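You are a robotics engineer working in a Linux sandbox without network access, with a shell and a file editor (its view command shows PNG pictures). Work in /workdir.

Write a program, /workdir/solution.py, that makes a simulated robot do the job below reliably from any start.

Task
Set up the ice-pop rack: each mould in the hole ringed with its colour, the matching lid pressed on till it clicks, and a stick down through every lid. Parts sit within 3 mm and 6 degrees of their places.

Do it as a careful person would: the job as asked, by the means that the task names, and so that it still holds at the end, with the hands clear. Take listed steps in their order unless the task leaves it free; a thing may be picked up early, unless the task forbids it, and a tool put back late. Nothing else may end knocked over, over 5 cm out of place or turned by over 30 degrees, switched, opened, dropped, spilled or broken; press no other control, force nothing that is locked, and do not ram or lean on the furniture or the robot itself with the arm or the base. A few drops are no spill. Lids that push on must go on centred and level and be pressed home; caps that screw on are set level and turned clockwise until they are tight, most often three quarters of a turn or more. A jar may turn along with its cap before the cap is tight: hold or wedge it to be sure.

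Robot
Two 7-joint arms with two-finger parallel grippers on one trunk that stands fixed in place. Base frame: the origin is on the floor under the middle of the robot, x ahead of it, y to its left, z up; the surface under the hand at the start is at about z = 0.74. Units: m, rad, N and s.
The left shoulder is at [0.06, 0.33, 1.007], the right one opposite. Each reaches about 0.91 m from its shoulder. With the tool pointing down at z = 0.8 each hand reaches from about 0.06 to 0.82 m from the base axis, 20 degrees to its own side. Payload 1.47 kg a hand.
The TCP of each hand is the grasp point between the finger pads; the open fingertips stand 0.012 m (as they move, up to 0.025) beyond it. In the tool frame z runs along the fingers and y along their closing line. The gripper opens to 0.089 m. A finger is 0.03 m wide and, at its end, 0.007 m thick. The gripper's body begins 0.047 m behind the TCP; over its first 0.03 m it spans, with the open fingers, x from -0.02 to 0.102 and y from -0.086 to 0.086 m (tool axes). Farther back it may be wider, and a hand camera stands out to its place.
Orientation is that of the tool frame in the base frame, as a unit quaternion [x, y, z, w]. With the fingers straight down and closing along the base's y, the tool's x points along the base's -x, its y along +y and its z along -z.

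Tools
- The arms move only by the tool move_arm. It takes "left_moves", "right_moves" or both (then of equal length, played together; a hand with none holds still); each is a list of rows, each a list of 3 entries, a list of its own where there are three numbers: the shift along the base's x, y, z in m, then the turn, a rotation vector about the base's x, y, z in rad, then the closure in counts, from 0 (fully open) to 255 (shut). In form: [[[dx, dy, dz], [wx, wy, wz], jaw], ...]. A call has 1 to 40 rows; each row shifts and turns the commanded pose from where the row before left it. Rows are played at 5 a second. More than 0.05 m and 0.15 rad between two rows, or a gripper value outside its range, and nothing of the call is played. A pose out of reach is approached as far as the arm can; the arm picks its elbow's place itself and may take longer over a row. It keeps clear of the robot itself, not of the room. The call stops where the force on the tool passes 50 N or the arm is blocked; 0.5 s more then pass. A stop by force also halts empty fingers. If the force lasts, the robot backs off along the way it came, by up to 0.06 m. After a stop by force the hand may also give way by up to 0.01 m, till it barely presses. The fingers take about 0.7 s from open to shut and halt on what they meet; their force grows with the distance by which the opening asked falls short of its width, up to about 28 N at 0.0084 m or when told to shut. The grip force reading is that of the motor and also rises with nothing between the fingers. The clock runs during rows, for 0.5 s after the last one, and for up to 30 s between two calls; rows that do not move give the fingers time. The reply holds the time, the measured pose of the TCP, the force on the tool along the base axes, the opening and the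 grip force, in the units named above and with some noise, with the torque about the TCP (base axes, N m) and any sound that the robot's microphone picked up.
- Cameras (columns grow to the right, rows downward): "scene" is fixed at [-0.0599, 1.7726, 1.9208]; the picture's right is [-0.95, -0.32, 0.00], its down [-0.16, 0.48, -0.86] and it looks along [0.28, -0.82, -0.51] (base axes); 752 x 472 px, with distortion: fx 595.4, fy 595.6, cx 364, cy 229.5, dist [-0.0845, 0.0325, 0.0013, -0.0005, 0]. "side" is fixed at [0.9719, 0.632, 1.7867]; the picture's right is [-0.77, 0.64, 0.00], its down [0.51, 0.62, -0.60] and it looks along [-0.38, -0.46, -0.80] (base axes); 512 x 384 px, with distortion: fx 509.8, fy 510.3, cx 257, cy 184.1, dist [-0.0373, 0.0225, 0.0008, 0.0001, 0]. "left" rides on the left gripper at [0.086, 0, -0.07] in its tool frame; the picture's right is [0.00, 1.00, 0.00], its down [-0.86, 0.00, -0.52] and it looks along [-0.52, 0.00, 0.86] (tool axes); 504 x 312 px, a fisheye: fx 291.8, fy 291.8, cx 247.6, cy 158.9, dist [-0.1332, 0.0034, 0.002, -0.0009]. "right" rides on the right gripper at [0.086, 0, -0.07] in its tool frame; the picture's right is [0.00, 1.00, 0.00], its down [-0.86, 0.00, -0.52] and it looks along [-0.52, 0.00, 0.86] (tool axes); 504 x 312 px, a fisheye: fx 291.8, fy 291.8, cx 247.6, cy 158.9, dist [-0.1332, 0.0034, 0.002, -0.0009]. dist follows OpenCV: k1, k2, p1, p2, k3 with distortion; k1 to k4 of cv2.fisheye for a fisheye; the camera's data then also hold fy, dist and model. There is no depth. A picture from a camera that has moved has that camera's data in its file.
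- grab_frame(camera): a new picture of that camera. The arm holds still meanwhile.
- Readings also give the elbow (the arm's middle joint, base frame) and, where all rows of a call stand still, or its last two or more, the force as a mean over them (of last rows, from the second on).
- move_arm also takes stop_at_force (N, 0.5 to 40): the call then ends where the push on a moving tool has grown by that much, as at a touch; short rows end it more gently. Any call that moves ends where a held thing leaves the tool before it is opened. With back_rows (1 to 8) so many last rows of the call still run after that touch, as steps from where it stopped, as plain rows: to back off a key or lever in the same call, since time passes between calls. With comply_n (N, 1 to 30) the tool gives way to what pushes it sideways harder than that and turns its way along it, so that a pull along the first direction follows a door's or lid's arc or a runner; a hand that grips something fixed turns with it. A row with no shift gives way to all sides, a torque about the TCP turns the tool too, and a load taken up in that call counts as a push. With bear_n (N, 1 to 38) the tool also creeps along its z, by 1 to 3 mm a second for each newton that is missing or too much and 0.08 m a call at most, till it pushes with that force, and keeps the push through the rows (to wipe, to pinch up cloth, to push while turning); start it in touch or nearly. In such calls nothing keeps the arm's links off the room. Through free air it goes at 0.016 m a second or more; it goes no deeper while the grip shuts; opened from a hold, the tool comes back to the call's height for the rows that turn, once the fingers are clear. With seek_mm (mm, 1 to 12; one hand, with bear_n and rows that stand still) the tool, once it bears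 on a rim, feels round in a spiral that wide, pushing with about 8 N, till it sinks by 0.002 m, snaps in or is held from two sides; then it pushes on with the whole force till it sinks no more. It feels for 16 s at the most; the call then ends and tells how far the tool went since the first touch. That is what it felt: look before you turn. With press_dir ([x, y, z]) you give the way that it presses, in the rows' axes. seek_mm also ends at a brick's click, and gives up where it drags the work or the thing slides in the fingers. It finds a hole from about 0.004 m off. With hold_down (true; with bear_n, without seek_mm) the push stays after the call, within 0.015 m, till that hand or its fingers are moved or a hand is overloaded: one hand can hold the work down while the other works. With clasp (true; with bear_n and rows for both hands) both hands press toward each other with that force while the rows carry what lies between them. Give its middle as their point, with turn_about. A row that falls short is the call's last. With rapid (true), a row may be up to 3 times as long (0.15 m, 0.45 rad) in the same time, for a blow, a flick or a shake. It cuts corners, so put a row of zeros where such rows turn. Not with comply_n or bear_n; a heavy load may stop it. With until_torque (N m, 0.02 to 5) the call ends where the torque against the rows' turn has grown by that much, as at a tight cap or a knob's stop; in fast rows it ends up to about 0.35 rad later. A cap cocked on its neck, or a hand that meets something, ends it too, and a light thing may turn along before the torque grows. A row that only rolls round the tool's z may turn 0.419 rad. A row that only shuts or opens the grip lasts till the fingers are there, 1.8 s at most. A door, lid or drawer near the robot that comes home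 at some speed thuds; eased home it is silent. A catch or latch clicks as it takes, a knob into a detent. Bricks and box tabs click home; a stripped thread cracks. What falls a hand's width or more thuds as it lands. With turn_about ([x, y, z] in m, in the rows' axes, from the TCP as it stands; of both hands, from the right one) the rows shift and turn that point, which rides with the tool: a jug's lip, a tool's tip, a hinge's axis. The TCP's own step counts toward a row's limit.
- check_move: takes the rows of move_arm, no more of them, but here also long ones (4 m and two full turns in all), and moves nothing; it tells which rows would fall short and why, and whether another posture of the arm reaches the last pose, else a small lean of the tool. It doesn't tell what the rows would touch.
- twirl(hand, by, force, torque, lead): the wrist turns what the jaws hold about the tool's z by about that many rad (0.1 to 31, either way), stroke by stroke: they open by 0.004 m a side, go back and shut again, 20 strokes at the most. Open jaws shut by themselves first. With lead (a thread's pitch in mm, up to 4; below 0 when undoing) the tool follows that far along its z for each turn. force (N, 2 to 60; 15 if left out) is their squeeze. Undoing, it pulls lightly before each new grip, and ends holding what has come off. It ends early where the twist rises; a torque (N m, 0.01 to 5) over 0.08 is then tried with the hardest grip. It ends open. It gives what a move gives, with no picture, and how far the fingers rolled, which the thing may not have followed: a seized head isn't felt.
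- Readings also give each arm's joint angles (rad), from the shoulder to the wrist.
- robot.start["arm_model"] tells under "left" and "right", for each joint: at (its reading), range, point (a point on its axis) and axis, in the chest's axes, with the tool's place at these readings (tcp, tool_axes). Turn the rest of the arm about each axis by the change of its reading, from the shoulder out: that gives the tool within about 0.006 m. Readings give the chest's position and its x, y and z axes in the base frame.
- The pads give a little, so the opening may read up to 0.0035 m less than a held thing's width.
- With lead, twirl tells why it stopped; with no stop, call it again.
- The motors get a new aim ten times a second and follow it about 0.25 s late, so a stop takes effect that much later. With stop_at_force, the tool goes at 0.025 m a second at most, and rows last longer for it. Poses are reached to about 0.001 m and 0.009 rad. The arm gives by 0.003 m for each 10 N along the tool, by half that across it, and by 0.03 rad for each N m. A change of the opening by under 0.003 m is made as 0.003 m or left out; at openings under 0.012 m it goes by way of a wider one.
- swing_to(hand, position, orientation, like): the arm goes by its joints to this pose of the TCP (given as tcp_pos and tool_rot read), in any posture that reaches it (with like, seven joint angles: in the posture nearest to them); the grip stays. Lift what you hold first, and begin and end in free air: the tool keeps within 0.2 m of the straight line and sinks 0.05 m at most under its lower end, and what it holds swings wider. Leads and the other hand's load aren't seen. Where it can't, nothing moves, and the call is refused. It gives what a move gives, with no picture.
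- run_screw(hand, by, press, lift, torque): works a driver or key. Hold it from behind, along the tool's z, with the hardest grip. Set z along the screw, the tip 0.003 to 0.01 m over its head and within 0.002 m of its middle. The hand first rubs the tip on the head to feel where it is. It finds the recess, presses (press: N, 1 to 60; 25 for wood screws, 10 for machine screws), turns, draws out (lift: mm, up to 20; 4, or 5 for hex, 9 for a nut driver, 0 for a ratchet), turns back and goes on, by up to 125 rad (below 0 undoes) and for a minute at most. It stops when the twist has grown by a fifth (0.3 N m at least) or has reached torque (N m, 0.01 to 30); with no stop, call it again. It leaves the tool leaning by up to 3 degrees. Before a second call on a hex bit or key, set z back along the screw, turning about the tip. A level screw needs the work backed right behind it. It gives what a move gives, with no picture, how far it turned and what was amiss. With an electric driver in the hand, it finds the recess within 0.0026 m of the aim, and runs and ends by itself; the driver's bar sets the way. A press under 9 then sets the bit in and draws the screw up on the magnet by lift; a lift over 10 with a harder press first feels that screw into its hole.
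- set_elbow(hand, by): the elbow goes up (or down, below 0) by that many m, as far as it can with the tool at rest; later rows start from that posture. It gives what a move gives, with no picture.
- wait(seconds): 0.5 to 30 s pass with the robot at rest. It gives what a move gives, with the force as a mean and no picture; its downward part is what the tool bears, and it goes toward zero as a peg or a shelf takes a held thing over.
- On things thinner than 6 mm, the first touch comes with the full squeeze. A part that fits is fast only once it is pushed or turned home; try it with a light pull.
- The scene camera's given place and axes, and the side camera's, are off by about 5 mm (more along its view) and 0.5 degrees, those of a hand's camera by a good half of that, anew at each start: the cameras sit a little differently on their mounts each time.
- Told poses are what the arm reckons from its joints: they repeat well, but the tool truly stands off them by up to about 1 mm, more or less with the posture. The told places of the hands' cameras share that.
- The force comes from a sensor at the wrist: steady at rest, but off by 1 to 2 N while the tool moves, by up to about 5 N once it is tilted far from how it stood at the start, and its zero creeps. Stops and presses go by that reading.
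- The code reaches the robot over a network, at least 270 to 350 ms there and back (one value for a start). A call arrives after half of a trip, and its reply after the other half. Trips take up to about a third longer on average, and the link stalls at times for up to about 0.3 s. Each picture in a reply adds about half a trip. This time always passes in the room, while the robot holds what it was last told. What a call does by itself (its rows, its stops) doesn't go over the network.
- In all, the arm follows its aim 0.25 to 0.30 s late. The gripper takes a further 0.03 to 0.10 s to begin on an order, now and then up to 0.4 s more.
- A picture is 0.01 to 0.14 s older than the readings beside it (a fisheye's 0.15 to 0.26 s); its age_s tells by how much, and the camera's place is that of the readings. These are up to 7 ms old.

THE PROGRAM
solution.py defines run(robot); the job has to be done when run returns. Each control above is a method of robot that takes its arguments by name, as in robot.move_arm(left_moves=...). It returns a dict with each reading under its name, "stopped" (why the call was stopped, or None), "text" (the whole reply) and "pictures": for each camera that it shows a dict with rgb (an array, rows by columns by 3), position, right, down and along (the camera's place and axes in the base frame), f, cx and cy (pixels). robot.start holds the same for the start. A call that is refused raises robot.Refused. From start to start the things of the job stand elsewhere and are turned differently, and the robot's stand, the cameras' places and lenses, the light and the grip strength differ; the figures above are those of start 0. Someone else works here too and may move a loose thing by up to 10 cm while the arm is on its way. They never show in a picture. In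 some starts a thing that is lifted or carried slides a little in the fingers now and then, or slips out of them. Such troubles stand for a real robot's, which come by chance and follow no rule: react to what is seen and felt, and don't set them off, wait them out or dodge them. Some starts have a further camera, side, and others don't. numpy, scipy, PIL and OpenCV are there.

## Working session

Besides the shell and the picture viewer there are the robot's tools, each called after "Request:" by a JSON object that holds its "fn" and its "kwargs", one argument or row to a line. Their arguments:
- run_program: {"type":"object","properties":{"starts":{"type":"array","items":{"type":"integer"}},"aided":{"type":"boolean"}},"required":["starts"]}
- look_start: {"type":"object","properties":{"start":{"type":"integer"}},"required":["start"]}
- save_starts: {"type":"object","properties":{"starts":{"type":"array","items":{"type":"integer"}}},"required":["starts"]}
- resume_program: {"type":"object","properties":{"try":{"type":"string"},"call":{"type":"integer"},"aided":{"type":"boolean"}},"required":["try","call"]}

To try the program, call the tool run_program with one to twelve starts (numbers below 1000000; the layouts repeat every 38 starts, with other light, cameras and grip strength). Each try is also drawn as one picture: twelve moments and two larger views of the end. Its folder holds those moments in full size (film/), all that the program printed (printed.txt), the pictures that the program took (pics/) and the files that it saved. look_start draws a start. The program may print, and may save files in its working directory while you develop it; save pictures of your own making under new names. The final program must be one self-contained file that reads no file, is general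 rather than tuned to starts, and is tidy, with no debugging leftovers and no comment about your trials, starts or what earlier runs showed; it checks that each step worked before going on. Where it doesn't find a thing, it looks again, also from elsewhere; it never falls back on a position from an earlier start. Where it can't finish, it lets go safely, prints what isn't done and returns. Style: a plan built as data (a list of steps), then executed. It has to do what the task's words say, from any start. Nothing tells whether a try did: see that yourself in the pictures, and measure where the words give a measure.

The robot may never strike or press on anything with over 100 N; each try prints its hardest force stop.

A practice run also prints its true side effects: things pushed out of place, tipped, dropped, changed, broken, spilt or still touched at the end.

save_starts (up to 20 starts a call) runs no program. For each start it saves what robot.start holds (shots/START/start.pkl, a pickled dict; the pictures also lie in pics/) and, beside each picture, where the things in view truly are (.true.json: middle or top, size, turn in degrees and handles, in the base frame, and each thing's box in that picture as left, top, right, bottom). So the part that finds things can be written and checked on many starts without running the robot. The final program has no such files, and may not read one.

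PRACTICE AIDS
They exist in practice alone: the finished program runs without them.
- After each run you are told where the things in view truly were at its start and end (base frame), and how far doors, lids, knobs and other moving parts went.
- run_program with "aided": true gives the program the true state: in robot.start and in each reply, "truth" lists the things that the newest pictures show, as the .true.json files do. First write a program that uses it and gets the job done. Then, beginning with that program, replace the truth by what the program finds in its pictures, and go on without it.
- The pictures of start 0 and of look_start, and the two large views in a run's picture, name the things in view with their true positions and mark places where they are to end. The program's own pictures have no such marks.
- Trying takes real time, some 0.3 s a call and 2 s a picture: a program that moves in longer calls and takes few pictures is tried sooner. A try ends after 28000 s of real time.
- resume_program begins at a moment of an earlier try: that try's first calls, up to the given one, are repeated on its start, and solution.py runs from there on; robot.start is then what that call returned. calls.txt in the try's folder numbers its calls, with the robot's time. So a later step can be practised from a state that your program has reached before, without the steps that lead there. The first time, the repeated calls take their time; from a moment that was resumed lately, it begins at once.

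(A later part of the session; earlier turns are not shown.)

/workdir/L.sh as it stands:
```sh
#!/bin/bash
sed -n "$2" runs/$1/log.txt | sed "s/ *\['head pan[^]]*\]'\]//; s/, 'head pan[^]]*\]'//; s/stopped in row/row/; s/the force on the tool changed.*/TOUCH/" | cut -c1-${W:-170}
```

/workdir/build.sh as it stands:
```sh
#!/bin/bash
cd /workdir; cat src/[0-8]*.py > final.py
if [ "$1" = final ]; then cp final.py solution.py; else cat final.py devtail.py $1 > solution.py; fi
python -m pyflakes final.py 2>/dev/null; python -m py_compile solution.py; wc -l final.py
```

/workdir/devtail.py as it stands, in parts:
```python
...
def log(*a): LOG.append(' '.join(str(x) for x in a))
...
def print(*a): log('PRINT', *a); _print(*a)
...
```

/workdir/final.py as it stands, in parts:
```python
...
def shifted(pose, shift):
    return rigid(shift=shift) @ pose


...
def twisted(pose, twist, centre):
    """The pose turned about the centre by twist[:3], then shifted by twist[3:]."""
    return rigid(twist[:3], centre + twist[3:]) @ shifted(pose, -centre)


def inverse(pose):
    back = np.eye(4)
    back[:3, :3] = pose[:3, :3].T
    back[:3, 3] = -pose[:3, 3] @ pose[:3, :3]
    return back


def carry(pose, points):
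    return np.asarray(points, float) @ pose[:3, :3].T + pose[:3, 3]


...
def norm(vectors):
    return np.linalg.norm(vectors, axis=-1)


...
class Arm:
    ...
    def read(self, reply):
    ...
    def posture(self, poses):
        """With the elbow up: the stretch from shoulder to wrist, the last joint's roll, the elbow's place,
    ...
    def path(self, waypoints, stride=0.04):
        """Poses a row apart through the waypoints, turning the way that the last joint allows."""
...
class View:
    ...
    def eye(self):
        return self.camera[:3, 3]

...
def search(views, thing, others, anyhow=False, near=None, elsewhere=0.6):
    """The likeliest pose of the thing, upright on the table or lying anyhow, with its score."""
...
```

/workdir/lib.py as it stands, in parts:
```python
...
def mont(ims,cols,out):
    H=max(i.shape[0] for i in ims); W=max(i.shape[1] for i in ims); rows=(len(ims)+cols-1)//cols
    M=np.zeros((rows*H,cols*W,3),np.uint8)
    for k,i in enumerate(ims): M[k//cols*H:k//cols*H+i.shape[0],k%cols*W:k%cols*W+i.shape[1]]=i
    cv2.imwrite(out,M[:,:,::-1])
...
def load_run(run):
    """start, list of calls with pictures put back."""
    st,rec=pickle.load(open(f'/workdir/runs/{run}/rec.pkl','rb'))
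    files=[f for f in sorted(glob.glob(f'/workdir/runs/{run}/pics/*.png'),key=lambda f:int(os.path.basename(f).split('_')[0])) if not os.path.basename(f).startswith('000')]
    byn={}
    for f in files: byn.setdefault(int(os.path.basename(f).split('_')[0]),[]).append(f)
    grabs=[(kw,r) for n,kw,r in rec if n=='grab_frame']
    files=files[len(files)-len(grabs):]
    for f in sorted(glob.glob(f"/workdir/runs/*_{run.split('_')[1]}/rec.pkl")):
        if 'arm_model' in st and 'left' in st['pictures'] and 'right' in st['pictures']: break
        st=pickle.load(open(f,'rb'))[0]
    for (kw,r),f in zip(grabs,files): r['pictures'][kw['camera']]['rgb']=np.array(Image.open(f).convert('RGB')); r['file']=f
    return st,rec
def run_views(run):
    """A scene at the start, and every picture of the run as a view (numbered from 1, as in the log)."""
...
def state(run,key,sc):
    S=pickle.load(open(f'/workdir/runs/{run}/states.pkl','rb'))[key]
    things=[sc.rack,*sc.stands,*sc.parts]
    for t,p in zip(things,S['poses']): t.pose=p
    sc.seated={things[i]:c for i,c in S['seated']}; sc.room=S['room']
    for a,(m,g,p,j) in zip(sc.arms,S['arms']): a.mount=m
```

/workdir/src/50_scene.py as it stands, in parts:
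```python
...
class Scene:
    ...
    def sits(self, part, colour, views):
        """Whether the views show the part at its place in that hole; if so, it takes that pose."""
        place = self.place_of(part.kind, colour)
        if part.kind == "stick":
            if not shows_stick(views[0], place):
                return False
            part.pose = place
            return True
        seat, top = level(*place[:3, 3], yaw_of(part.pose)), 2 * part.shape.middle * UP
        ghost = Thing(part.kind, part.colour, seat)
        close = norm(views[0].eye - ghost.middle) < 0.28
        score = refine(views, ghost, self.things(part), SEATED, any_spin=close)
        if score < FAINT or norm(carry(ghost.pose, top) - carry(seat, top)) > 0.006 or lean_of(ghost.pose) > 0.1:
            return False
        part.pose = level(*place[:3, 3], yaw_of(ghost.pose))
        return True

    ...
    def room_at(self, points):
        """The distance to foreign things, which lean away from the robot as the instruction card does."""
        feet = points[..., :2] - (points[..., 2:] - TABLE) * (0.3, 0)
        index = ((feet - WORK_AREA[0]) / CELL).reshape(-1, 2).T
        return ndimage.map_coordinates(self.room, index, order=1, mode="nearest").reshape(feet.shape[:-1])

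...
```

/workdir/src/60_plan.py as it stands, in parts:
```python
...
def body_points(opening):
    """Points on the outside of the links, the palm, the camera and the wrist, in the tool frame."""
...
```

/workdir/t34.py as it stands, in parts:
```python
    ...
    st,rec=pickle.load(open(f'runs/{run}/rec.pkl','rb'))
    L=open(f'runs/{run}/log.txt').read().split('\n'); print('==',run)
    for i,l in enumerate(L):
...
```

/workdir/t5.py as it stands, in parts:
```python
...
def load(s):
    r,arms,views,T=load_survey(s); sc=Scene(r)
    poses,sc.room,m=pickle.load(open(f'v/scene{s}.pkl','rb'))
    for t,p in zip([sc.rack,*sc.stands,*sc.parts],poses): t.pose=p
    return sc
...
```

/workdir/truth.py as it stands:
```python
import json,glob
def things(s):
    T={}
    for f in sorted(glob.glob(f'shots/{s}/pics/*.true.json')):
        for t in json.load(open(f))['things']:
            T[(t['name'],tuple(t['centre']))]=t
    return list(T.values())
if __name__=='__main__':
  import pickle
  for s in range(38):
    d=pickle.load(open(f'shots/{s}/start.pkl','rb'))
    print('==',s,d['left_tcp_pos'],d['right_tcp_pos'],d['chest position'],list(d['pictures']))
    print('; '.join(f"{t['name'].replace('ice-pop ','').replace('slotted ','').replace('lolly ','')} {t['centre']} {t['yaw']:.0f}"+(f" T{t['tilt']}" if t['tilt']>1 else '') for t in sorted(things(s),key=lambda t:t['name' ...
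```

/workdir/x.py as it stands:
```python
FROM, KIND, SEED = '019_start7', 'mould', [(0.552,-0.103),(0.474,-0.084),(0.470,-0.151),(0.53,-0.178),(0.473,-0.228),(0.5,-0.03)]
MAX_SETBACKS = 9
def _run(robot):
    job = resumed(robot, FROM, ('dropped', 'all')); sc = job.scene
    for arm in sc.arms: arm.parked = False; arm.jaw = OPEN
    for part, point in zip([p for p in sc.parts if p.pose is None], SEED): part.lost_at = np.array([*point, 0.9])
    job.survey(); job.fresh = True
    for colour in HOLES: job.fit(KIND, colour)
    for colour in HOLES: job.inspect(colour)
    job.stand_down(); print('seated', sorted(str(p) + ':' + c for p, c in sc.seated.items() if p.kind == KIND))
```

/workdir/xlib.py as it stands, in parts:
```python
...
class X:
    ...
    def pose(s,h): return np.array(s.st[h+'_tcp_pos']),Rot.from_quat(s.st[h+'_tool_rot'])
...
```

View /workdir/runs/031_start116/film.png

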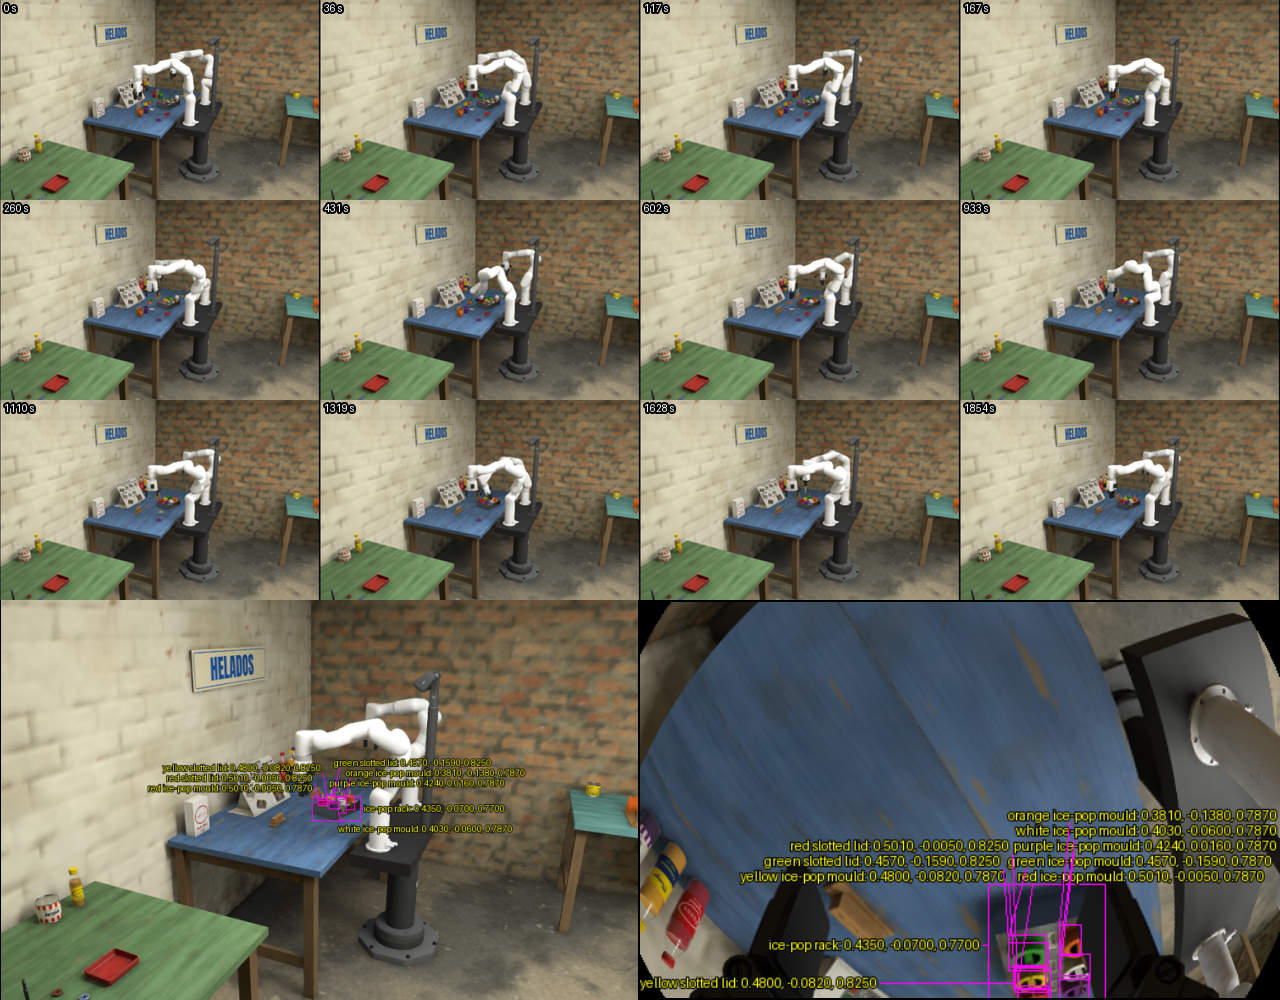

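```bash
cd /workdir && cat > fin.py <<'EOF'
# last close views of each run, cropped round the rack, and the clicks heard
from lib import *
import re
ims=[]
for run in sys.argv[1:]:
    L=open(f'runs/{run}/log.txt').read().split('\n'); cur=None; clicks=[]; thuds=0
    for l in L:
        if l.startswith('PUT'): cur=l[4:]
        if l.startswith('PICK') and 'lid' in l.split('[')[0]:
            c=' '.join(l.split()[1:3]); clicks=[x for x in clicks if x!=c]
        if 'HEARD' in l and re.search('HEARD.*(snap|click)',l): clicks.append(cur)
        thuds+='HEARD' in l and 'thud' in l
    print(run,'clicked',len(set(clicks)),'thuds',thuds,'last checks',[l.split()[-1][0] for l in L if 'shows_stick' in l][-6:],[l for l in L if l.startswith('PRINT not') or l.startswith('PRINT inter')])
    st,rec=pickle.load(open(f'runs/{run}/rec.pkl','rb'))
    f=sorted(glob.glob(f'runs/{run}/pics/*.png'),key=lambda f:int(os.path.basename(f).split('_')[0]))
    for g in f[-5],f[-2]:
        im=np.array(Image.open(g).convert('RGB'))[:240,62:442].copy(); cv2.putText(im,run[9:],(4,16),0,0.5,(255,255,0),1); ims.append(im)
mont(ims,4,'v/a.png')
EOF
python fin.py 031_start{104,112,115,116,117,118,119,120}; grep -n -B6 -A6 "passed\|limit" runs/031_start115/log.txt | cut -c1-210 | head -30
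```

```text
031_start104 clicked 6 thuds 0 last checks ['T', 'T', 'T', 'T', 'T', 'T'] []
031_start112 clicked 6 thuds 0 last checks ['T', 'T', 'T', 'T', 'T', 'T'] []
031_start115 clicked 6 thuds 1 last checks ['T', 'T', 'T', 'T', 'T', 'T'] []
031_start116 clicked 6 thuds 3 last checks ['T', 'T', 'T', 'T', 'T', 'T'] []
031_start117 clicked 6 thuds 0 last checks ['T', 'T', 'T', 'T', 'T', 'T'] []
031_start118 clicked 6 thuds 1 last checks ['T', 'T', 'T', 'T', 'T', 'T'] []
031_start119 clicked 6 thuds 0 last checks ['T', 'T', 'T', 'T', 'T', 'T'] []
031_start120 clicked 6 thuds 3 last checks ['T', 'T', 'T', 'T', 'T', 'T'] []
457-  #293 t702.7 move r n12  p[510.6 -35.8 924.9] F[-0.1, -0.5, 0.2] w53.6 q7 -3 el1.27   
458-  #294 t704.5 move r n5  p[510.3 -34.3 863.6] F[-0.2, -0.6, 0.4] w53.6 q7 -1 el1.26   
459-  #295 look right pic77
460-    track grey rack True e 0.86 moved [0.1 0.3 0.3] 
461-    load white lid slid 0.8 [510.6 -34.9 848.6] yaw 87.8 lean 0.3 
462-  #296 t706.8 move r n3  p[510.9 -34.9 851.9] F[0.1, -0.5, 0.2] w53.6 q7 -0 el1.26   
463:  #297 t708.8 move r n7 {'stop_at_force': 3.0} p[511.2 -34.9 841.8] F[-0.1, -0.5, 0.0] w54.5 q7 -0 el1.26 STOP stopped in row 7 (right hand): the force on the tool passed its limit at 50 N (the readings are
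464-  #298 t710.4 move r n3  p[511.6 -35.2 842.6] F[-0.2, -0.3, 0.4] w67.2 q7 -0 el1.26   ['stops so far: 1, the hardest at 50 N']
465-  #299 t711.8 move r n3  p[511.1 -35.1 862.4] F[-0.1, -0.3, 0.2] w67.2 q7 -1 el1.26   ['stops so far: 1, the hardest at 50 N']
466-  #300 t713.5 move r n3  p[511.1 -35.2 862.4] F[-0.4, -0.1, 0.4] w40.4 q7 -1 el1.26   ['stops so far: 1, the hardest at 50 N']
467-  #301 t715.5 move r n7 {'stop_at_force': 3.0} p[511.8 -34.8 852.4] F[-0.1, -0.1, 1.3] w40.4 q7 -1 el1.26 STOP stopped in row 6 (right hand): the force on the tool changed by as much as was asked; the comma
468-  #302 t718.8 move r n27 {'stop_at_force': 18} p[512.  -35.3 850.9] F[-0.6, -0.9, 2.2] w40.4 q7 -1 el1.26 STOP stopped in row 12 (right hand): the force on the tool changed by as much as was asked; the comm
469-  #303 t720.6 move r n5  p[511.3 -35.5 925.3] F[0.1, -0.3, 0.2] w40.4 q7 -3 el1.27   ['stops so far: 1, the hardest at 50 N']
```

View /workdir/v/a.png

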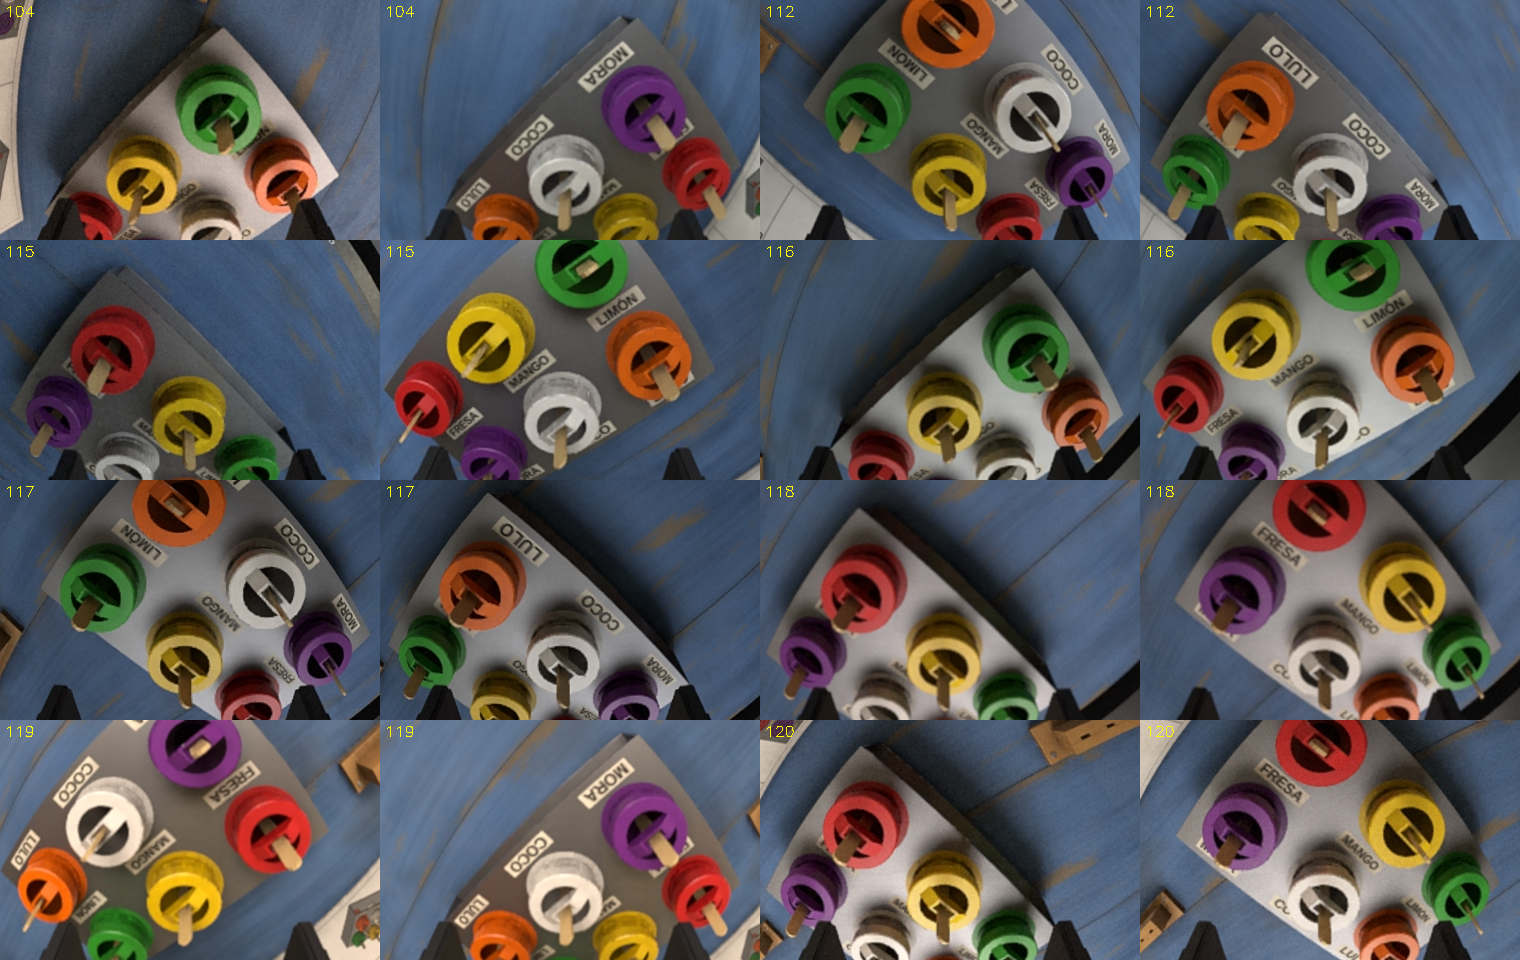

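```bash
cd /workdir && W=150 ./L.sh 031_start116 '168,178p;378,388p' ; grep -n -E "search|polish|HUNT|!!|PICK|SETDOWN|refine white lid" runs/031_start116/log.txt | awk -F: '$1>=420 && $1<=800' | cut -c1-160
```

```text
PICK red mould [ 879.7 -515.8  763.4] yaw -57.2 lean 79.6 by right lean -55>-55 w 0.038 cost 9.0 to table @80
  #95 t286.4 move r n18  p[ 855.9 -479.2  925.2] F[0.2, -0.6, -0.5] w58.0 q7 70 el1.09   
  #96 t288.0 set_ r n0 {'by': 0.03662760048439683} p[ 856.2 -478.1  925.1] F[-0.4, -0.1, -0.3] w58.0 q7 82 el1.11   
  #97 t289.9 move r n5  p[ 855.6 -479.7  840.6] F[0.2, 0.0, -0.7] w58.0 q7 89 el1.07   
  #98 look right pic33
    refine red mould 0.81 (e 0.85) [ 878.7 -516.1  764.1] yaw -57.2 lean 79.6 moved [-1.  -0.3  0.7] 
  #99 t292.1 move r n4  p[ 855.3 -479.4  796.3] F[0.2, -0.1, -0.2] w58.0 q7 93 el1.05   
  #100 look right pic34
    refine red mould 0.71 (e 0.76) [ 878.9 -516.1  763.8] yaw -57.2 lean 79.6 moved [ 0.2  0.1 -0.2] 
  #101 t295.1 move r n7 {'stop_at_force': 4.0} p[ 856.5 -479.8  771. ] F[0.3, -0.4, -0.5] w58.0 q7 94 el1.03   ['the right wrist leant on something, u
!! SETBACK the fingers met something on their way to the red mould
PICK yellow lid [ 403.2 -481.8  749.6] yaw -107.9 lean 0.2 by right lean -0>+0 w 0.0535 cost 0.8 to yellow
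  #238 t602.5 move r n14  p[ 403.5 -481.   924.8] F[0.2, -0.1, -0.4] w68.0 q7 -35 el1.29   
  #239 t604.3 move r n5  p[ 403.3 -481.8  839. ] F[0.1, -0.3, -0.1] w68.0 q7 -42 el1.30   
  #240 look right pic66
    refine yellow lid 0.70 (e 0.79) [ 404.2 -482.9  749.8] yaw -107.8 lean 0.3 moved [ 1.  -1.2  0.3] 
  #241 t606.6 move r n4  p[ 403.9 -482.9  794.4] F[0.0, -0.3, 0.0] w68.0 q7 -55 el1.30   
  #242 look right pic67
    refine yellow lid 0.81 (e 0.88) [ 404.3 -483.   750.1] yaw -107.7 lean 0.3 moved [ 0.1 -0.1  0.3] 
  #243 t609.4 move r n6 {'stop_at_force': 4.0} p[ 404.3 -483.3  765.3] F[-0.1, -0.2, -0.6] w67.6 q7 -66 el1.29   
  #244 t611.5 move r n3  p[ 404.2 -483.2  765.3] F[-0.2, -0.5, -0.6] w0.0 q7 -66 el1.29   
!! SETBACK the fingers did not close on the yellow lid
420:HUNT yellow lid
429:    search yellow lid 0.76 [ 360.3 -516.   748.8] yaw -109.0 lean 0.1 
430:    polish yellow lid 0.75 [ 360.4 -516.   749.1] yaw -109.2 lean 0.0 
438:PICK yellow lid [ 360.4 -516.   749.1] yaw -109.2 lean 0.0 by right lean +0>-0 w 0.0535 cost 0.8 to yellow
470:PICK red lid [353.8 181.5 749.3] yaw 29.9 lean 0.4 by right lean -0>-0 w 0.0535 cost 0.9 to red
499:PICK orange lid [678.  -65.9 749.5] yaw -58.4 lean 0.4 by right lean +0>+0 w 0.0535 cost 0.9 to orange
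530:PICK white lid [560.4 129.8 749.4] yaw 90.8 lean 0.2 by right lean -0>-0 w 0.0535 cost 0.8 to white
534:    refine white lid 0.70 (e 0.75) [560.8 129.8 749.8] yaw 90.3 lean 0.2 moved [ 0.4 -0.   0.4] 
537:    refine white lid 0.67 (e 0.76) [561.1 129.6 750. ] yaw 90.9 lean 0.2 moved [ 0.3 -0.2  0.2] 
543:!! SETBACK the white lid slipped out of the fingers
568:HUNT white lid
575:    search white lid 0.81 [564.  186.2 750.1] yaw -80.2 lean 180.0 
576:    polish white lid 0.80 [564.  186.3 749.8] yaw -80.0 lean 179.9 
584:PICK white lid [564.  186.3 749.8] yaw -80.0 lean 179.9 by right lean -54>+36 w 0.0535 cost 6.1 to table @90
590:    refine white lid 0.71 (e 0.89) [563.6 186.4 750.5] yaw -79.9 lean 179.9 moved [-0.4  0.1  0.6] 
593:    refine white lid 0.55 (e 0.88) [563.5 186.1 750.6] yaw -79.7 lean 179.9 moved [-0.1 -0.3  0.2] 
597:SETDOWN white lid
607:PICK white lid [410.  210.  766.5] yaw 50.0 lean 90.0 by left lean +36>-54 w 0.0535 cost 7.3 to white
615:    refine white lid 0.04 (e 0.28) [412.9 208.9 766.2] yaw 57.9 lean 90.1 moved [ 2.9 -1.1 -0.3] 
616:!! SETBACK the white lid is not where it was
643:HUNT white lid
651:    search white lid 0.76 [427.4 183.6 749.7] yaw 65.1 lean 179.9 
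652:    polish white lid 0.76 [427.5 183.6 749.3] yaw 64.9 lean 179.9 
660:PICK white lid [427.5 183.6 749.3] yaw 64.9 lean 179.9 by right lean -54>+36 w 0.0535 cost 6.5 to table @90
665:    refine white lid 0.60 (e 0.81) [427.1 183.5 749.5] yaw 64.7 lean 179.9 moved [-0.4 -0.1  0.1] 
668:    refine white lid 0.47 (e 0.78) [426.9 183.2 749.8] yaw 64.7 lean 179.8 moved [-0.2 -0.3  0.3] 
672:SETDOWN white lid
683:PICK white lid [410.  210.  766.5] yaw -130.0 lean 90.0 by right lean +36>-54 w 0.0535 cost 4.5 to table @0
689:    refine white lid 0.05 (e 0.25) [417.9 204.4 766.3] yaw -129.5 lean 89.9 moved [ 7.9 -5.6 -0.2] 
690:!! SETBACK the white lid is not where it was
716:HUNT white lid
725:    search white lid 0.82 [434.9 194.9 749.7] yaw 79.8 lean 179.8 
726:    polish white lid 0.82 [434.9 194.9 749.6] yaw 79.6 lean 180.0 
734:PICK white lid [434.9 194.9 749.6] yaw 79.6 lean 180.0 by right lean -54>+36 w 0.0535 cost 6.4 to table @90
740:    refine white lid 0.72 (e 0.81) [435.4 195.8 749.9] yaw 79.2 lean 179.8 moved [0.4 0.9 0.3] 
743:    refine white lid 0.68 (e 0.79) [435.5 195.7 750.4] yaw 78.8 lean 179.8 moved [ 0.1 -0.1  0.5] 
747:SETDOWN white lid
758:PICK white lid [410.  210.  766.5] yaw 50.0 lean 90.0 by right lean -63>+27 w 0.0535 cost 8.4 to white
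763:    refine white lid 0.70 (e 0.75) [407.8 207.  766.7] yaw 50.6 lean 90.0 moved [-2.2 -3.   0.2] 
766:    refine white lid 0.59 (e 0.64) [407.9 206.8 766.9] yaw 50.5 lean 90.0 moved [ 0.1 -0.2  0.2] 
786:    refine white lid 0.73 (e 0.84) [403.8 -60.8 826.5] yaw -97.3 lean 0.5 moved [1.5 0.4 2.2] 
787:PICK purple lid [369.  374.1 748.8] yaw 9.6 lean 0.2 by right lean -18>-18 w 0.0535 cost 1.4 to purple
```

```bash
cd /workdir && W=130 ./L.sh 031_start116 '594,614p;672,682p;747,757p'; grep -n "SETDOWN.*lid" runs/0*/log.txt | head -20
```

```text
  #382 t969.1 move r n7 {'stop_at_force': 4.0} p[557.2 188.1 772.4] F[-0.3, -0.2, -0.5] w68.0 q7 108 el1.08   
  #383 t970.7 move r n3  p[556.9 189.2 772.6] F[0.3, -0.1, -0.1] w53.6 q7 108 el1.09   
  #384 t972.4 move r n4  p[557.3 188.9 804.6] F[-0.1, -0.6, -0.7] w53.6 q7 106 el1.10   
SETDOWN white lid
  #385 t979.7 move r n32  p[394.3 224.8 924.5] F[-0.2, -0.4, -0.6] w53.6 q7 -74 el1.14   
  #386 t981.8 move r n6  p[392.6 223.5 823.4] F[0.3, -0.4, -0.3] w53.6 q7 -69 el1.12   
  #387 look right pic106
    load white lid slid 4.1 [408.9 210.8 818.1] yaw 48.7 lean 88.4 
  #388 t984.0 move r n3  p[393.9 223.  822.7] F[0.1, -0.6, -0.3] w53.6 q7 -74 el1.11   
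  #389 t987.0 move r n11 {'stop_at_force': 3.0} p[394.  223.4 776.9] F[-0.3, -0.1, -0.2] w53.6 q7 -72 el1.09   
  #390 t988.7 move r n5 {'stop_at_force': 2.5} p[394.  223.1 773.3] F[0.4, -0.5, 0.1] w53.6 q7 -72 el1.09 STOP row 4 (right hand):
  #391 t990.4 move r n3  p[394.  223.1 773.3] F[-0.1, -0.3, -0.3] w67.6 q7 -72 el1.09   
  #392 t992.3 move r n5  p[394.1 223.  848.4] F[0.0, -0.3, -0.4] w67.6 q7 -76 el1.11   
PICK white lid [410.  210.  766.5] yaw 50.0 lean 90.0 by left lean +36>-54 w 0.0535 cost 7.3 to white
  #393 t1000.9 move r n25  p[ 380.2 -519.9 1050.4] F[-0.2, -0.2, -0.5] w67.6 q7 -37 el1.21   
  #394 t1003.8 move r n10  p[ 490.3 -585.5 1050.3] F[-0.1, -0.2, -0.6] w67.6 q7 -13 el1.25   
  #395 t1006.6 swin r n0 {'position': [0.4903, -0.5855, 1.0503], 'like': [-0.5358112379604637, 0.3, 0.0, 1.674, 0.0, 1.518, -0.229
  #396 t1009.3 move r n9  p[ 380.3 -520.8 1049.2] F[-0.1, -0.3, -0.4] w67.6 q7 -78 el1.30   
  #397 t1016.3 move l n29  p[423.2 198.5 924.9] F[0.6, 1.2, 0.3] w67.6 q7 -15 el1.27   
  #398 t1018.2 move l n5  p[423.3 198.2 848. ] F[1.1, 0.9, -0.1] w67.6 q7 -14 el1.26   
  #399 look left pic107
SETDOWN white lid
  #436 t1134.1 move r n35  p[392.6 223.2 925.1] F[-0.3, -0.7, -0.4] w54.0 q7 -55 el1.13   
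  #437 t1135.9 set_ r n0 {'by': 0.033832634323749826} p[392.5 223.2 925.1] F[0.2, -0.5, -0.8] w54.0 q7 -55 el1.13   
  #438 t1137.9 move r n6  p[393.2 223.  822.6] F[-0.4, -0.6, -0.8] w54.0 q7 -49 el1.10   
  #439 look right pic121
    load white lid slid 2.3 [409.1 210.7 816.5] yaw -130.7 lean 88.8 
  #440 t1140.2 move r n3  p[394.4 222.4 822.8] F[-0.4, -0.4, -0.5] w54.0 q7 -52 el1.10   
  #441 t1143.3 move r n11 {'stop_at_force': 3.0} p[394.9 222.5 777.3] F[-0.1, -0.5, -0.3] w54.0 q7 -50 el1.08   
  #442 t1145.1 move r n5 {'stop_at_force': 2.5} p[394.4 222.8 774.1] F[0.2, -0.5, 0.0] w54.0 q7 -50 el1.08 STOP row 5 (right hand)
  #443 t1146.9 move r n3  p[394.4 222.8 774.1] F[-0.1, -0.4, -0.5] w68.0 q7 -50 el1.08   
  #444 t1148.8 move r n5  p[394.3 223.3 848.8] F[-0.1, -0.3, -0.4] w68.0 q7 -54 el1.11   
SETDOWN white lid
  #487 t1274.8 move r n22  p[392.6 223.6 925.3] F[-0.2, -0.4, -0.3] w53.6 q7 -64 el1.15   
  #488 t1277.1 move r n6  p[393.9 223.4 822.6] F[-0.2, -0.6, -0.4] w53.6 q7 -57 el1.13   
  #489 look right pic136
    load white lid slid 0.9 [410.6 210.4 816.4] yaw 50.2 lean 89.8 
  #490 t1279.3 move r n3  p[394.  223.7 822.8] F[-0.1, -0.4, -0.4] w53.6 q7 -57 el1.13   
  #491 t1280.7 move r n3  p[392.9 223.2 822.8] F[-0.2, -0.7, -0.4] w53.6 q7 -58 el1.13   
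  #492 t1283.8 move r n11 {'stop_at_force': 3.0} p[394.8 223.2 776.8] F[-0.1, 0.0, 0.0] w53.6 q7 -55 el1.11   
  #493 t1285.6 move r n5 {'stop_at_force': 2.5} p[393.2 223.5 773.3] F[0.1, -0.4, 0.1] w53.6 q7 -55 el1.11 STOP row 5 (right hand)
  #494 t1287.3 move r n3  p[393.2 223.5 773.3] F[0.0, -0.3, -0.3] w67.6 q7 -55 el1.11   
  #495 t1289.2 move r n5  p[393.5 223.  848.7] F[0.1, -0.5, -0.5] w67.6 q7 -59 el1.14   
runs/028_start7/log.txt:148:SETDOWN yellow lid
runs/028_start7/log.txt:200:SETDOWN red lid
runs/028_start7/log.txt:336:SETDOWN orange lid
runs/028_start7/log.txt:725:SETDOWN purple lid
runs/028_start7/log.txt:797:SETDOWN purple lid
runs/031_start116/log.txt:597:SETDOWN white lid
runs/031_start116/log.txt:672:SETDOWN white lid
runs/031_start116/log.txt:747:SETDOWN white lid
```

```bash
cd /workdir && W=130 ./L.sh 031_start116 '580,588p'; cat mk.sh x_close.py | head -40; W=250 ./L.sh 031_start116 '177p'; grep -n "leant" runs/03*/log.txt | sed 's/.*\(the [a-z]* [a-z]* leant[^]]*\).*/\1/' | sort | uniq -c; W=140 ./L.sh 031_start118 '703,712p'
```

```text
    refine orange lid 0.84 (e 0.86) [ 381.  -137.6  824.5] yaw -103.4 lean 1.7 moved [ 0.5  0.  -0.5] 
    refine white mould 0.48 (e 0.77) [403.7 -61.3 787. ] yaw 179.0 lean 0.9 moved [ 1.3 -0.6 -0.6] 
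    refine purple mould 0.61 (e 0.64) [426.6  14.5 786.7] yaw -60.8 lean 3.2 moved [ 2.5 -1.9 -0.9] 
SURVEYED missing [] seated 10 cpu 156
PICK white lid [564.  186.3 749.8] yaw -80.0 lean 179.9 by right lean -54>+36 w 0.0535 cost 6.1 to table @90
  #375 t954.3 move l n16  p[ 379.9  519.3 1050. ] F[0.7, 0.6, -0.4] w88.3 q7 101 el1.29   
  #376 t960.2 move r n24  p[558.4 187.9 924.7] F[0.0, -0.6, -0.2] w68.0 q7 75 el1.09   
  #377 t962.2 set_ r n0 {'by': 0.08684721258124271} p[558.6 188.3 925.2] F[0.2, -0.4, -0.6] w68.0 q7 102 el1.16   
  #378 t964.1 move r n5  p[557.6 188.2 845.8] F[0.0, -0.2, -0.5] w68.0 q7 104 el1.13   
#!/bin/bash
# mk.sh tailfile FROM KIND SEED
cd /workdir; printf "FROM, KIND, SEED = '$2', '$3', $4\n" > x.py; cat $1 >> x.py; ./build.sh x.py
MAX_SETBACKS = 99
def _run(robot):
    job = resumed(robot, FROM, ('dropped', 'all')); sc = job.scene
    for arm in sc.arms: arm.parked = True; arm.jaw = OPEN
    for point in SEED:
        point = np.array(point); arm = job.nearer_arm(point)
        job.look_from(arm, [close_up(point, arm.bearing(point) + roll) for roll in np.radians([70, 180, 290])])
  #101 t295.1 move r n7 {'stop_at_force': 4.0} p[ 856.5 -479.8  771. ] F[0.3, -0.4, -0.5] w58.0 q7 94 el1.03   ['the right wrist leant on something, up to 9 N']
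      1 the right wrist leant on something, up to 8 N'
      2 the right wrist leant on something, up to 9 N'
  #477 t1168.9 move r n3  p[464.6 144.4 768.4] F[1.1, -0.1, -0.6] w10.1 q7 116 el1.19   
  #478 t1170.6 move r n4  p[464.9 144.7 800.5] F[0.9, 0.1, -1.0] w10.1 q7 111 el1.21   
PUT wood stick
  #479 t1176.7 move r n26  p[538.2 -19.7 997.5] F[0.8, -0.4, -0.8] w10.1 q7 77 el1.29   
  #480 t1180.4 move r n14  p[ 479.3  -58.5 1049.9] F[0.8, -0.2, -0.9] w10.1 q7 74 el1.29   
  #481 swing_to REFUSED it found no way there; nothing moved
  #482 t1184.2 move r n13  p[538.7 -20.1 996.7] F[0.7, -0.3, -0.7] w10.1 q7 76 el1.29   
  #483 t1185.7 move r n3  p[536.7 -20.5 971.1] F[0.8, -0.3, -0.5] w10.1 q7 72 el1.28   
WATCH
  #484 check every row is in reach
```

```bash
cd /workdir && grep -n "leant" runs/0[12-3]*/log.txt | sed "s/\['head.*\]'\], //" | cut -c1-240; cat > t35.py <<'EOF'
from lib import *
run='031_start116'
sc,first,views=run_views(run); state(run,('mould','red'),sc)
v=views[34]; t=shifted(v.tool,(0,0,0.771-v.tool[2,3]))
for s in sc.sticks:
    top=carry(s.pose,(0,0,0.114)); top=top if top[2]>0.8 else s.pose[:3,3]
    print(carry(inverse(t),top)*1000)
print(t[:3,2], sc.room_at(carry(t,body_points(0.058))).min())
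mont([views[33].rgb,views[34].rgb,views[30].rgb],3,'v/a.png')
EOF
python t35.py
```

```text
runs/031_start116/log.txt:177:  #101 t295.1 move r n7 {'stop_at_force': 4.0} p[ 856.5 -479.8  771. ] F[0.3, -0.4, -0.5] w58.0 q7 94 el1.03   ['the right wrist leant on something, up to 9 N']
runs/031_start116/log.txt:180:  #102 t296.8 move r n3  p[ 856.3 -479.6  771.2] F[0.3, -0.2, -0.2] w70.0 q7 94 el1.03   ['the right wrist leant on something, up to 9 N']
runs/031_start116/log.txt:182:  #103 t298.9 move r n6  p[ 854.4 -479.8  920. ] F[-0.2, 0.0, -0.4] w70.0 q7 83 el1.11   ['the right wrist leant on something, up to 8 N']
[-338.32 -257.48 -652.64]
[-322.1  -238.87 -629.27]
[-305.87 -220.25 -605.9 ]
[ -83.28   35.91 -284.1 ]
[ -66.98   54.54 -260.79]
[ -50.69   73.18 -237.49]
[ 0.45 -0.69 -0.57] 0.1043561
```

```bash
cd /workdir && cat > t36.py <<'EOF'
from lib import *
run='031_start116'
sc,first,views=run_views(run); state(run,('mould','red'),sc)
st,rec=pickle.load(open(f'runs/{run}/rec.pkl','rb'))
M=st['arm_model']['right']; chest=np.array(st['chest position'])
def fk(q):
    T=np.eye(4); pts=[];axs=[]
    for a,p,ax,qq in zip(M['at'],M['point'],M['axis'],q):
        pts.append(carry(T,p)+chest); axs.append(T[:3,:3]@ax)
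        T=T@twisted(np.eye(4),np.r_[np.array(ax)*(qq-a),0,0,0],np.array(p))
    return np.array(pts),np.array(axs)
tops=np.array([max((carry(s.pose,(0,0,0.114)),s.pose[:3,3]),key=lambda p:p[2]) for s in sc.sticks[3:]])
for n in 99,101,109+0:
  r=rec[n-1][2]
  if 'right_joint angles' not in r: continue
  P,A=fk(r['right_joint angles']); a=sc.arms[1]; a.read(r)
  print(n,'wrist',P[5]*1000,'flange',P[6]*1000,'axis6',A[5],'axis5',A[4],'elbow',a.elbow*1000,'model elbow',a.posture(a.pose)[2]*1000)
  print(' tops-wrist',(tops-P[5])*1000,norm(tops-P[5])*1000,'along6',(tops-P[5])@A[5]*1000,'along5',(tops-P[5])@A[4]*1000)
EOF
python t36.py; ./L.sh 031_start116 '217,229p' | cut -c1-140
```

```text
99 wrist [ 681.17 -353.84  938.62] flange [ 787.26 -377.57  880.67] axis6 [-0.35  0.45 -0.82] axis5 [ 0.83 -0.25 -0.49] elbow [ 353.  -299.  1050.8] model elbow [ 352.74 -342.27 1059.49]
 tops-wrist [[ -9.81  90.06 -74.83]
 [ -9.87  56.06 -74.71]
 [ -9.94  22.06 -74.59]] [117.5   93.92  78.42] along6 [105.34  90.04  74.74] along5 [ 5.81 14.29 22.78]
101 wrist [ 683.22 -352.53  913.58] flange [ 788.84 -375.58  854.49] axis6 [-0.37  0.43 -0.83] axis5 [ 0.83 -0.25 -0.5 ] elbow [ 356.1 -302.  1028.9] model elbow [ 355.69 -342.4  1039.  ]
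 tops-wrist [[-11.86  88.75 -49.78]
 [-11.93  54.75 -49.66]
 [-11.99  20.75 -49.54]] [102.45  74.87  55.04] along6 [83.52 68.85 54.19] along5 [-6.9   1.36  9.62]
109 wrist [ 489.65 -173.5  1297.66] flange [ 560.51 -148.49 1200.04] axis6 [-0.34  0.94 -0.  ] axis5 [ 0.93  0.33 -0.18] elbow [ 159.2 -292.  1284.9] model elbow [ 159.77 -293.78 1284.94]
 tops-wrist [[ 181.71  -90.28 -433.86]
 [ 181.64 -124.28 -433.74]
 [ 181.58 -158.28 -433.63]] [478.96 486.39 496.04] along6 [-144.49 -176.47 -208.45] along5 [218.52 207.19 195.86]
PICK red mould [ 879.2 -515.3  763.6] yaw -57.2 lean 79.4 by right lean -47>-46 w 0.038 cost 9.4 to table @80
  #122 t353.5 move l n18  p[ 379.6  519.2 1050.1] F[0.9, 0.2, -0.1] w88.8 q7 -84 el1.30   
  #123 t359.6 move r n23  p[ 856.1 -480.6  925.7] F[-0.1, -0.3, 0.0] w58.0 q7 71 el1.11   
  #124 t361.4 move r n5  p[ 855.1 -480.8  841.9] F[0.0, 0.0, -0.2] w58.0 q7 77 el1.08   
  #125 look right pic43
    refine red mould 0.76 (e 0.80) [ 879.3 -516.2  763.1] yaw -57.2 lean 79.4 moved [ 0.1 -0.9 -0.4] 
  #126 t363.6 move r n4  p[ 855.9 -480.   796.6] F[0.2, -0.3, -0.5] w58.0 q7 81 el1.05   
  #127 look right pic44
    refine red mould 0.78 (e 0.83) [ 879.1 -516.2  763.1] yaw -57.2 lean 79.4 moved [-0.2 -0.   0. ] 
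  #128 t366.4 move r n7 {'stop_at_force': 4.0} p[ 855.6 -480.8  766.8] F[-0.2, -0.7, 0.0] w58.0 q7 82 el1.03   
  #129 t368.3 move r n3  p[ 855.4 -480.6  767.6] F[-0.2, -1.0, 2.0] w36.8 q7 82 el1.03   
  #130 t370.0 move r n4  p[ 855.1 -480.5  798.7] F[-0.3, -0.2, -0.5] w36.8 q7 80 el1.05   
SETDOWN red mould
```

```bash
cd /workdir && grep -n -E "!!|PICK|SETDOWN" runs/031_start120/log.txt | sed -n '4,22p' | cut -c1-150; W=150 ./L.sh 031_start120 '333,338p'; grep -n -B4 "slipped out" runs/031_start120/log.txt | grep -v PRINT | tail -7 | cut -c1-220
```

```text
139:PICK orange mould [310.5 104.6 778.5] yaw 107.8 lean 0.3 by right lean +0>-0 w 0.0466 cost 0.7 to orange
153:!! SETBACK the orange mould slipped out of the fingers
209:PICK orange mould [424.    5.8 763.1] yaw -50.1 lean 79.6 by left lean -10>-10 w 0.038 cost 1.6 to table @80
220:SETDOWN orange mould
229:PICK orange mould [480.  120.  763.2] yaw 0.2 lean 79.6 by left lean +35>-45 w 0.0466 cost 4.4 to orange
255:PICK white mould [ 288.1 -124.5  778.4] yaw -127.2 lean 0.1 by left lean -0>+0 w 0.0466 cost 0.6 to white
269:!! SETBACK the white mould slipped out of the fingers
325:PICK white mould [ 370.4 -111.7  763.3] yaw -22.7 lean 79.6 by left lean -1>-1 w 0.0466 cost 1.5 to table @80
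336:SETDOWN white mould
338:!! SETBACK the white mould slipped out of the fingers
397:PICK white mould [259.8  82.2 763.1] yaw 163.7 lean 79.6 by right lean -1>-1 w 0.0466 cost 1.6 to table @80
409:SETDOWN white mould
420:PICK white mould [380.  -20.  763.2] yaw 80.0 lean 79.6 by right lean +35>-45 w 0.0466 cost 4.3 to white
449:PICK purple mould [713.9 258.  776.8] yaw 107.5 lean 0.0 by left lean -0>+0 w 0.0466 cost 0.2 to table @0
464:SETDOWN purple mould
474:PICK purple mould [350. 150. 777.] yaw 60.0 lean 0.0 by right lean -9>-9 w 0.0466 cost 1.0 to purple
499:PICK green lid [ 446.5 -236.7  749.2] yaw 165.4 lean 0.0 by left lean -0>+0 w 0.0535 cost 0.8 to green
530:PICK yellow lid [ 578.9 -207.4  749.5] yaw -73.8 lean 0.3 by right lean +9>+9 w 0.0535 cost 1.4 to yellow
563:PICK red lid [541.2 321.1 749.3] yaw 99.5 lean 0.7 by left lean -17>-18 w 0.0535 cost 1.3 to red
  #200 t576.6 move l n7 {'stop_at_force': 4.0} p[ 402.8 -126.   782. ] F[0.2, -0.3, -0.3] w62.8 q7 46 el1.22   
  #201 t578.3 move l n3  p[ 402.8 -126.   782.2] F[0.2, -0.4, -0.3] w46.7 q7 46 el1.22   
  #202 t580.0 move l n4  p[ 402.  -126.8  813.7] F[0.2, -0.4, -0.6] w46.7 q7 44 el1.23   
SETDOWN white mould
  #203 t583.1 move l n14  p[386.4 132.9 927.1] F[0.1, -0.3, -0.4] w0.0 q7 24 el1.30 STOP row 11 (left hand): the held thing left the tool; the command
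!! SETBACK the white mould slipped out of the fingers
269:!! SETBACK the white mould slipped out of the fingers
--
334-  #201 t578.3 move l n3  p[ 402.8 -126.   782.2] F[0.2, -0.4, -0.3] w46.7 q7 46 el1.22   
335-  #202 t580.0 move l n4  p[ 402.  -126.8  813.7] F[0.2, -0.4, -0.6] w46.7 q7 44 el1.23   
336-SETDOWN white mould
337-  #203 t583.1 move l n14  p[386.4 132.9 927.1] F[0.1, -0.3, -0.4] w0.0 q7 24 el1.30 STOP stopped in row 11 (left hand): the held thing left the tool; the commanded pose is now the measured one HEARD thud 
338:!! SETBACK the white mould slipped out of the fingers
```

```bash
cd /workdir && grep -n "posture(" src/*.py | cut -c1-170
```

```text
src/15_arm.py:55:    def posture(self, poses):
src/15_arm.py:74:        stretch, roll, _, usual = self.posture(poses)
src/15_arm.py:85:            excess = self.posture(pose)[0] - MAX_STRETCH
src/15_arm.py:98:            there = coordinates(waypoint, self.posture(waypoint)[1])
src/15_arm.py:179:        sag = self.posture(self.pose)[2][2] - self.elbow[2]
src/60_plan.py:123:    stretch, roll = arm.posture(tools)[:2]
src/70_job.py:73:        for pose in sorted(poses, key=lambda pose: arm.posture(pose)[1], reverse=bool(arm.roll > np.pi)):
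src/70_job.py:95:        stretch, roll = arm.posture(poses)[:2]
```

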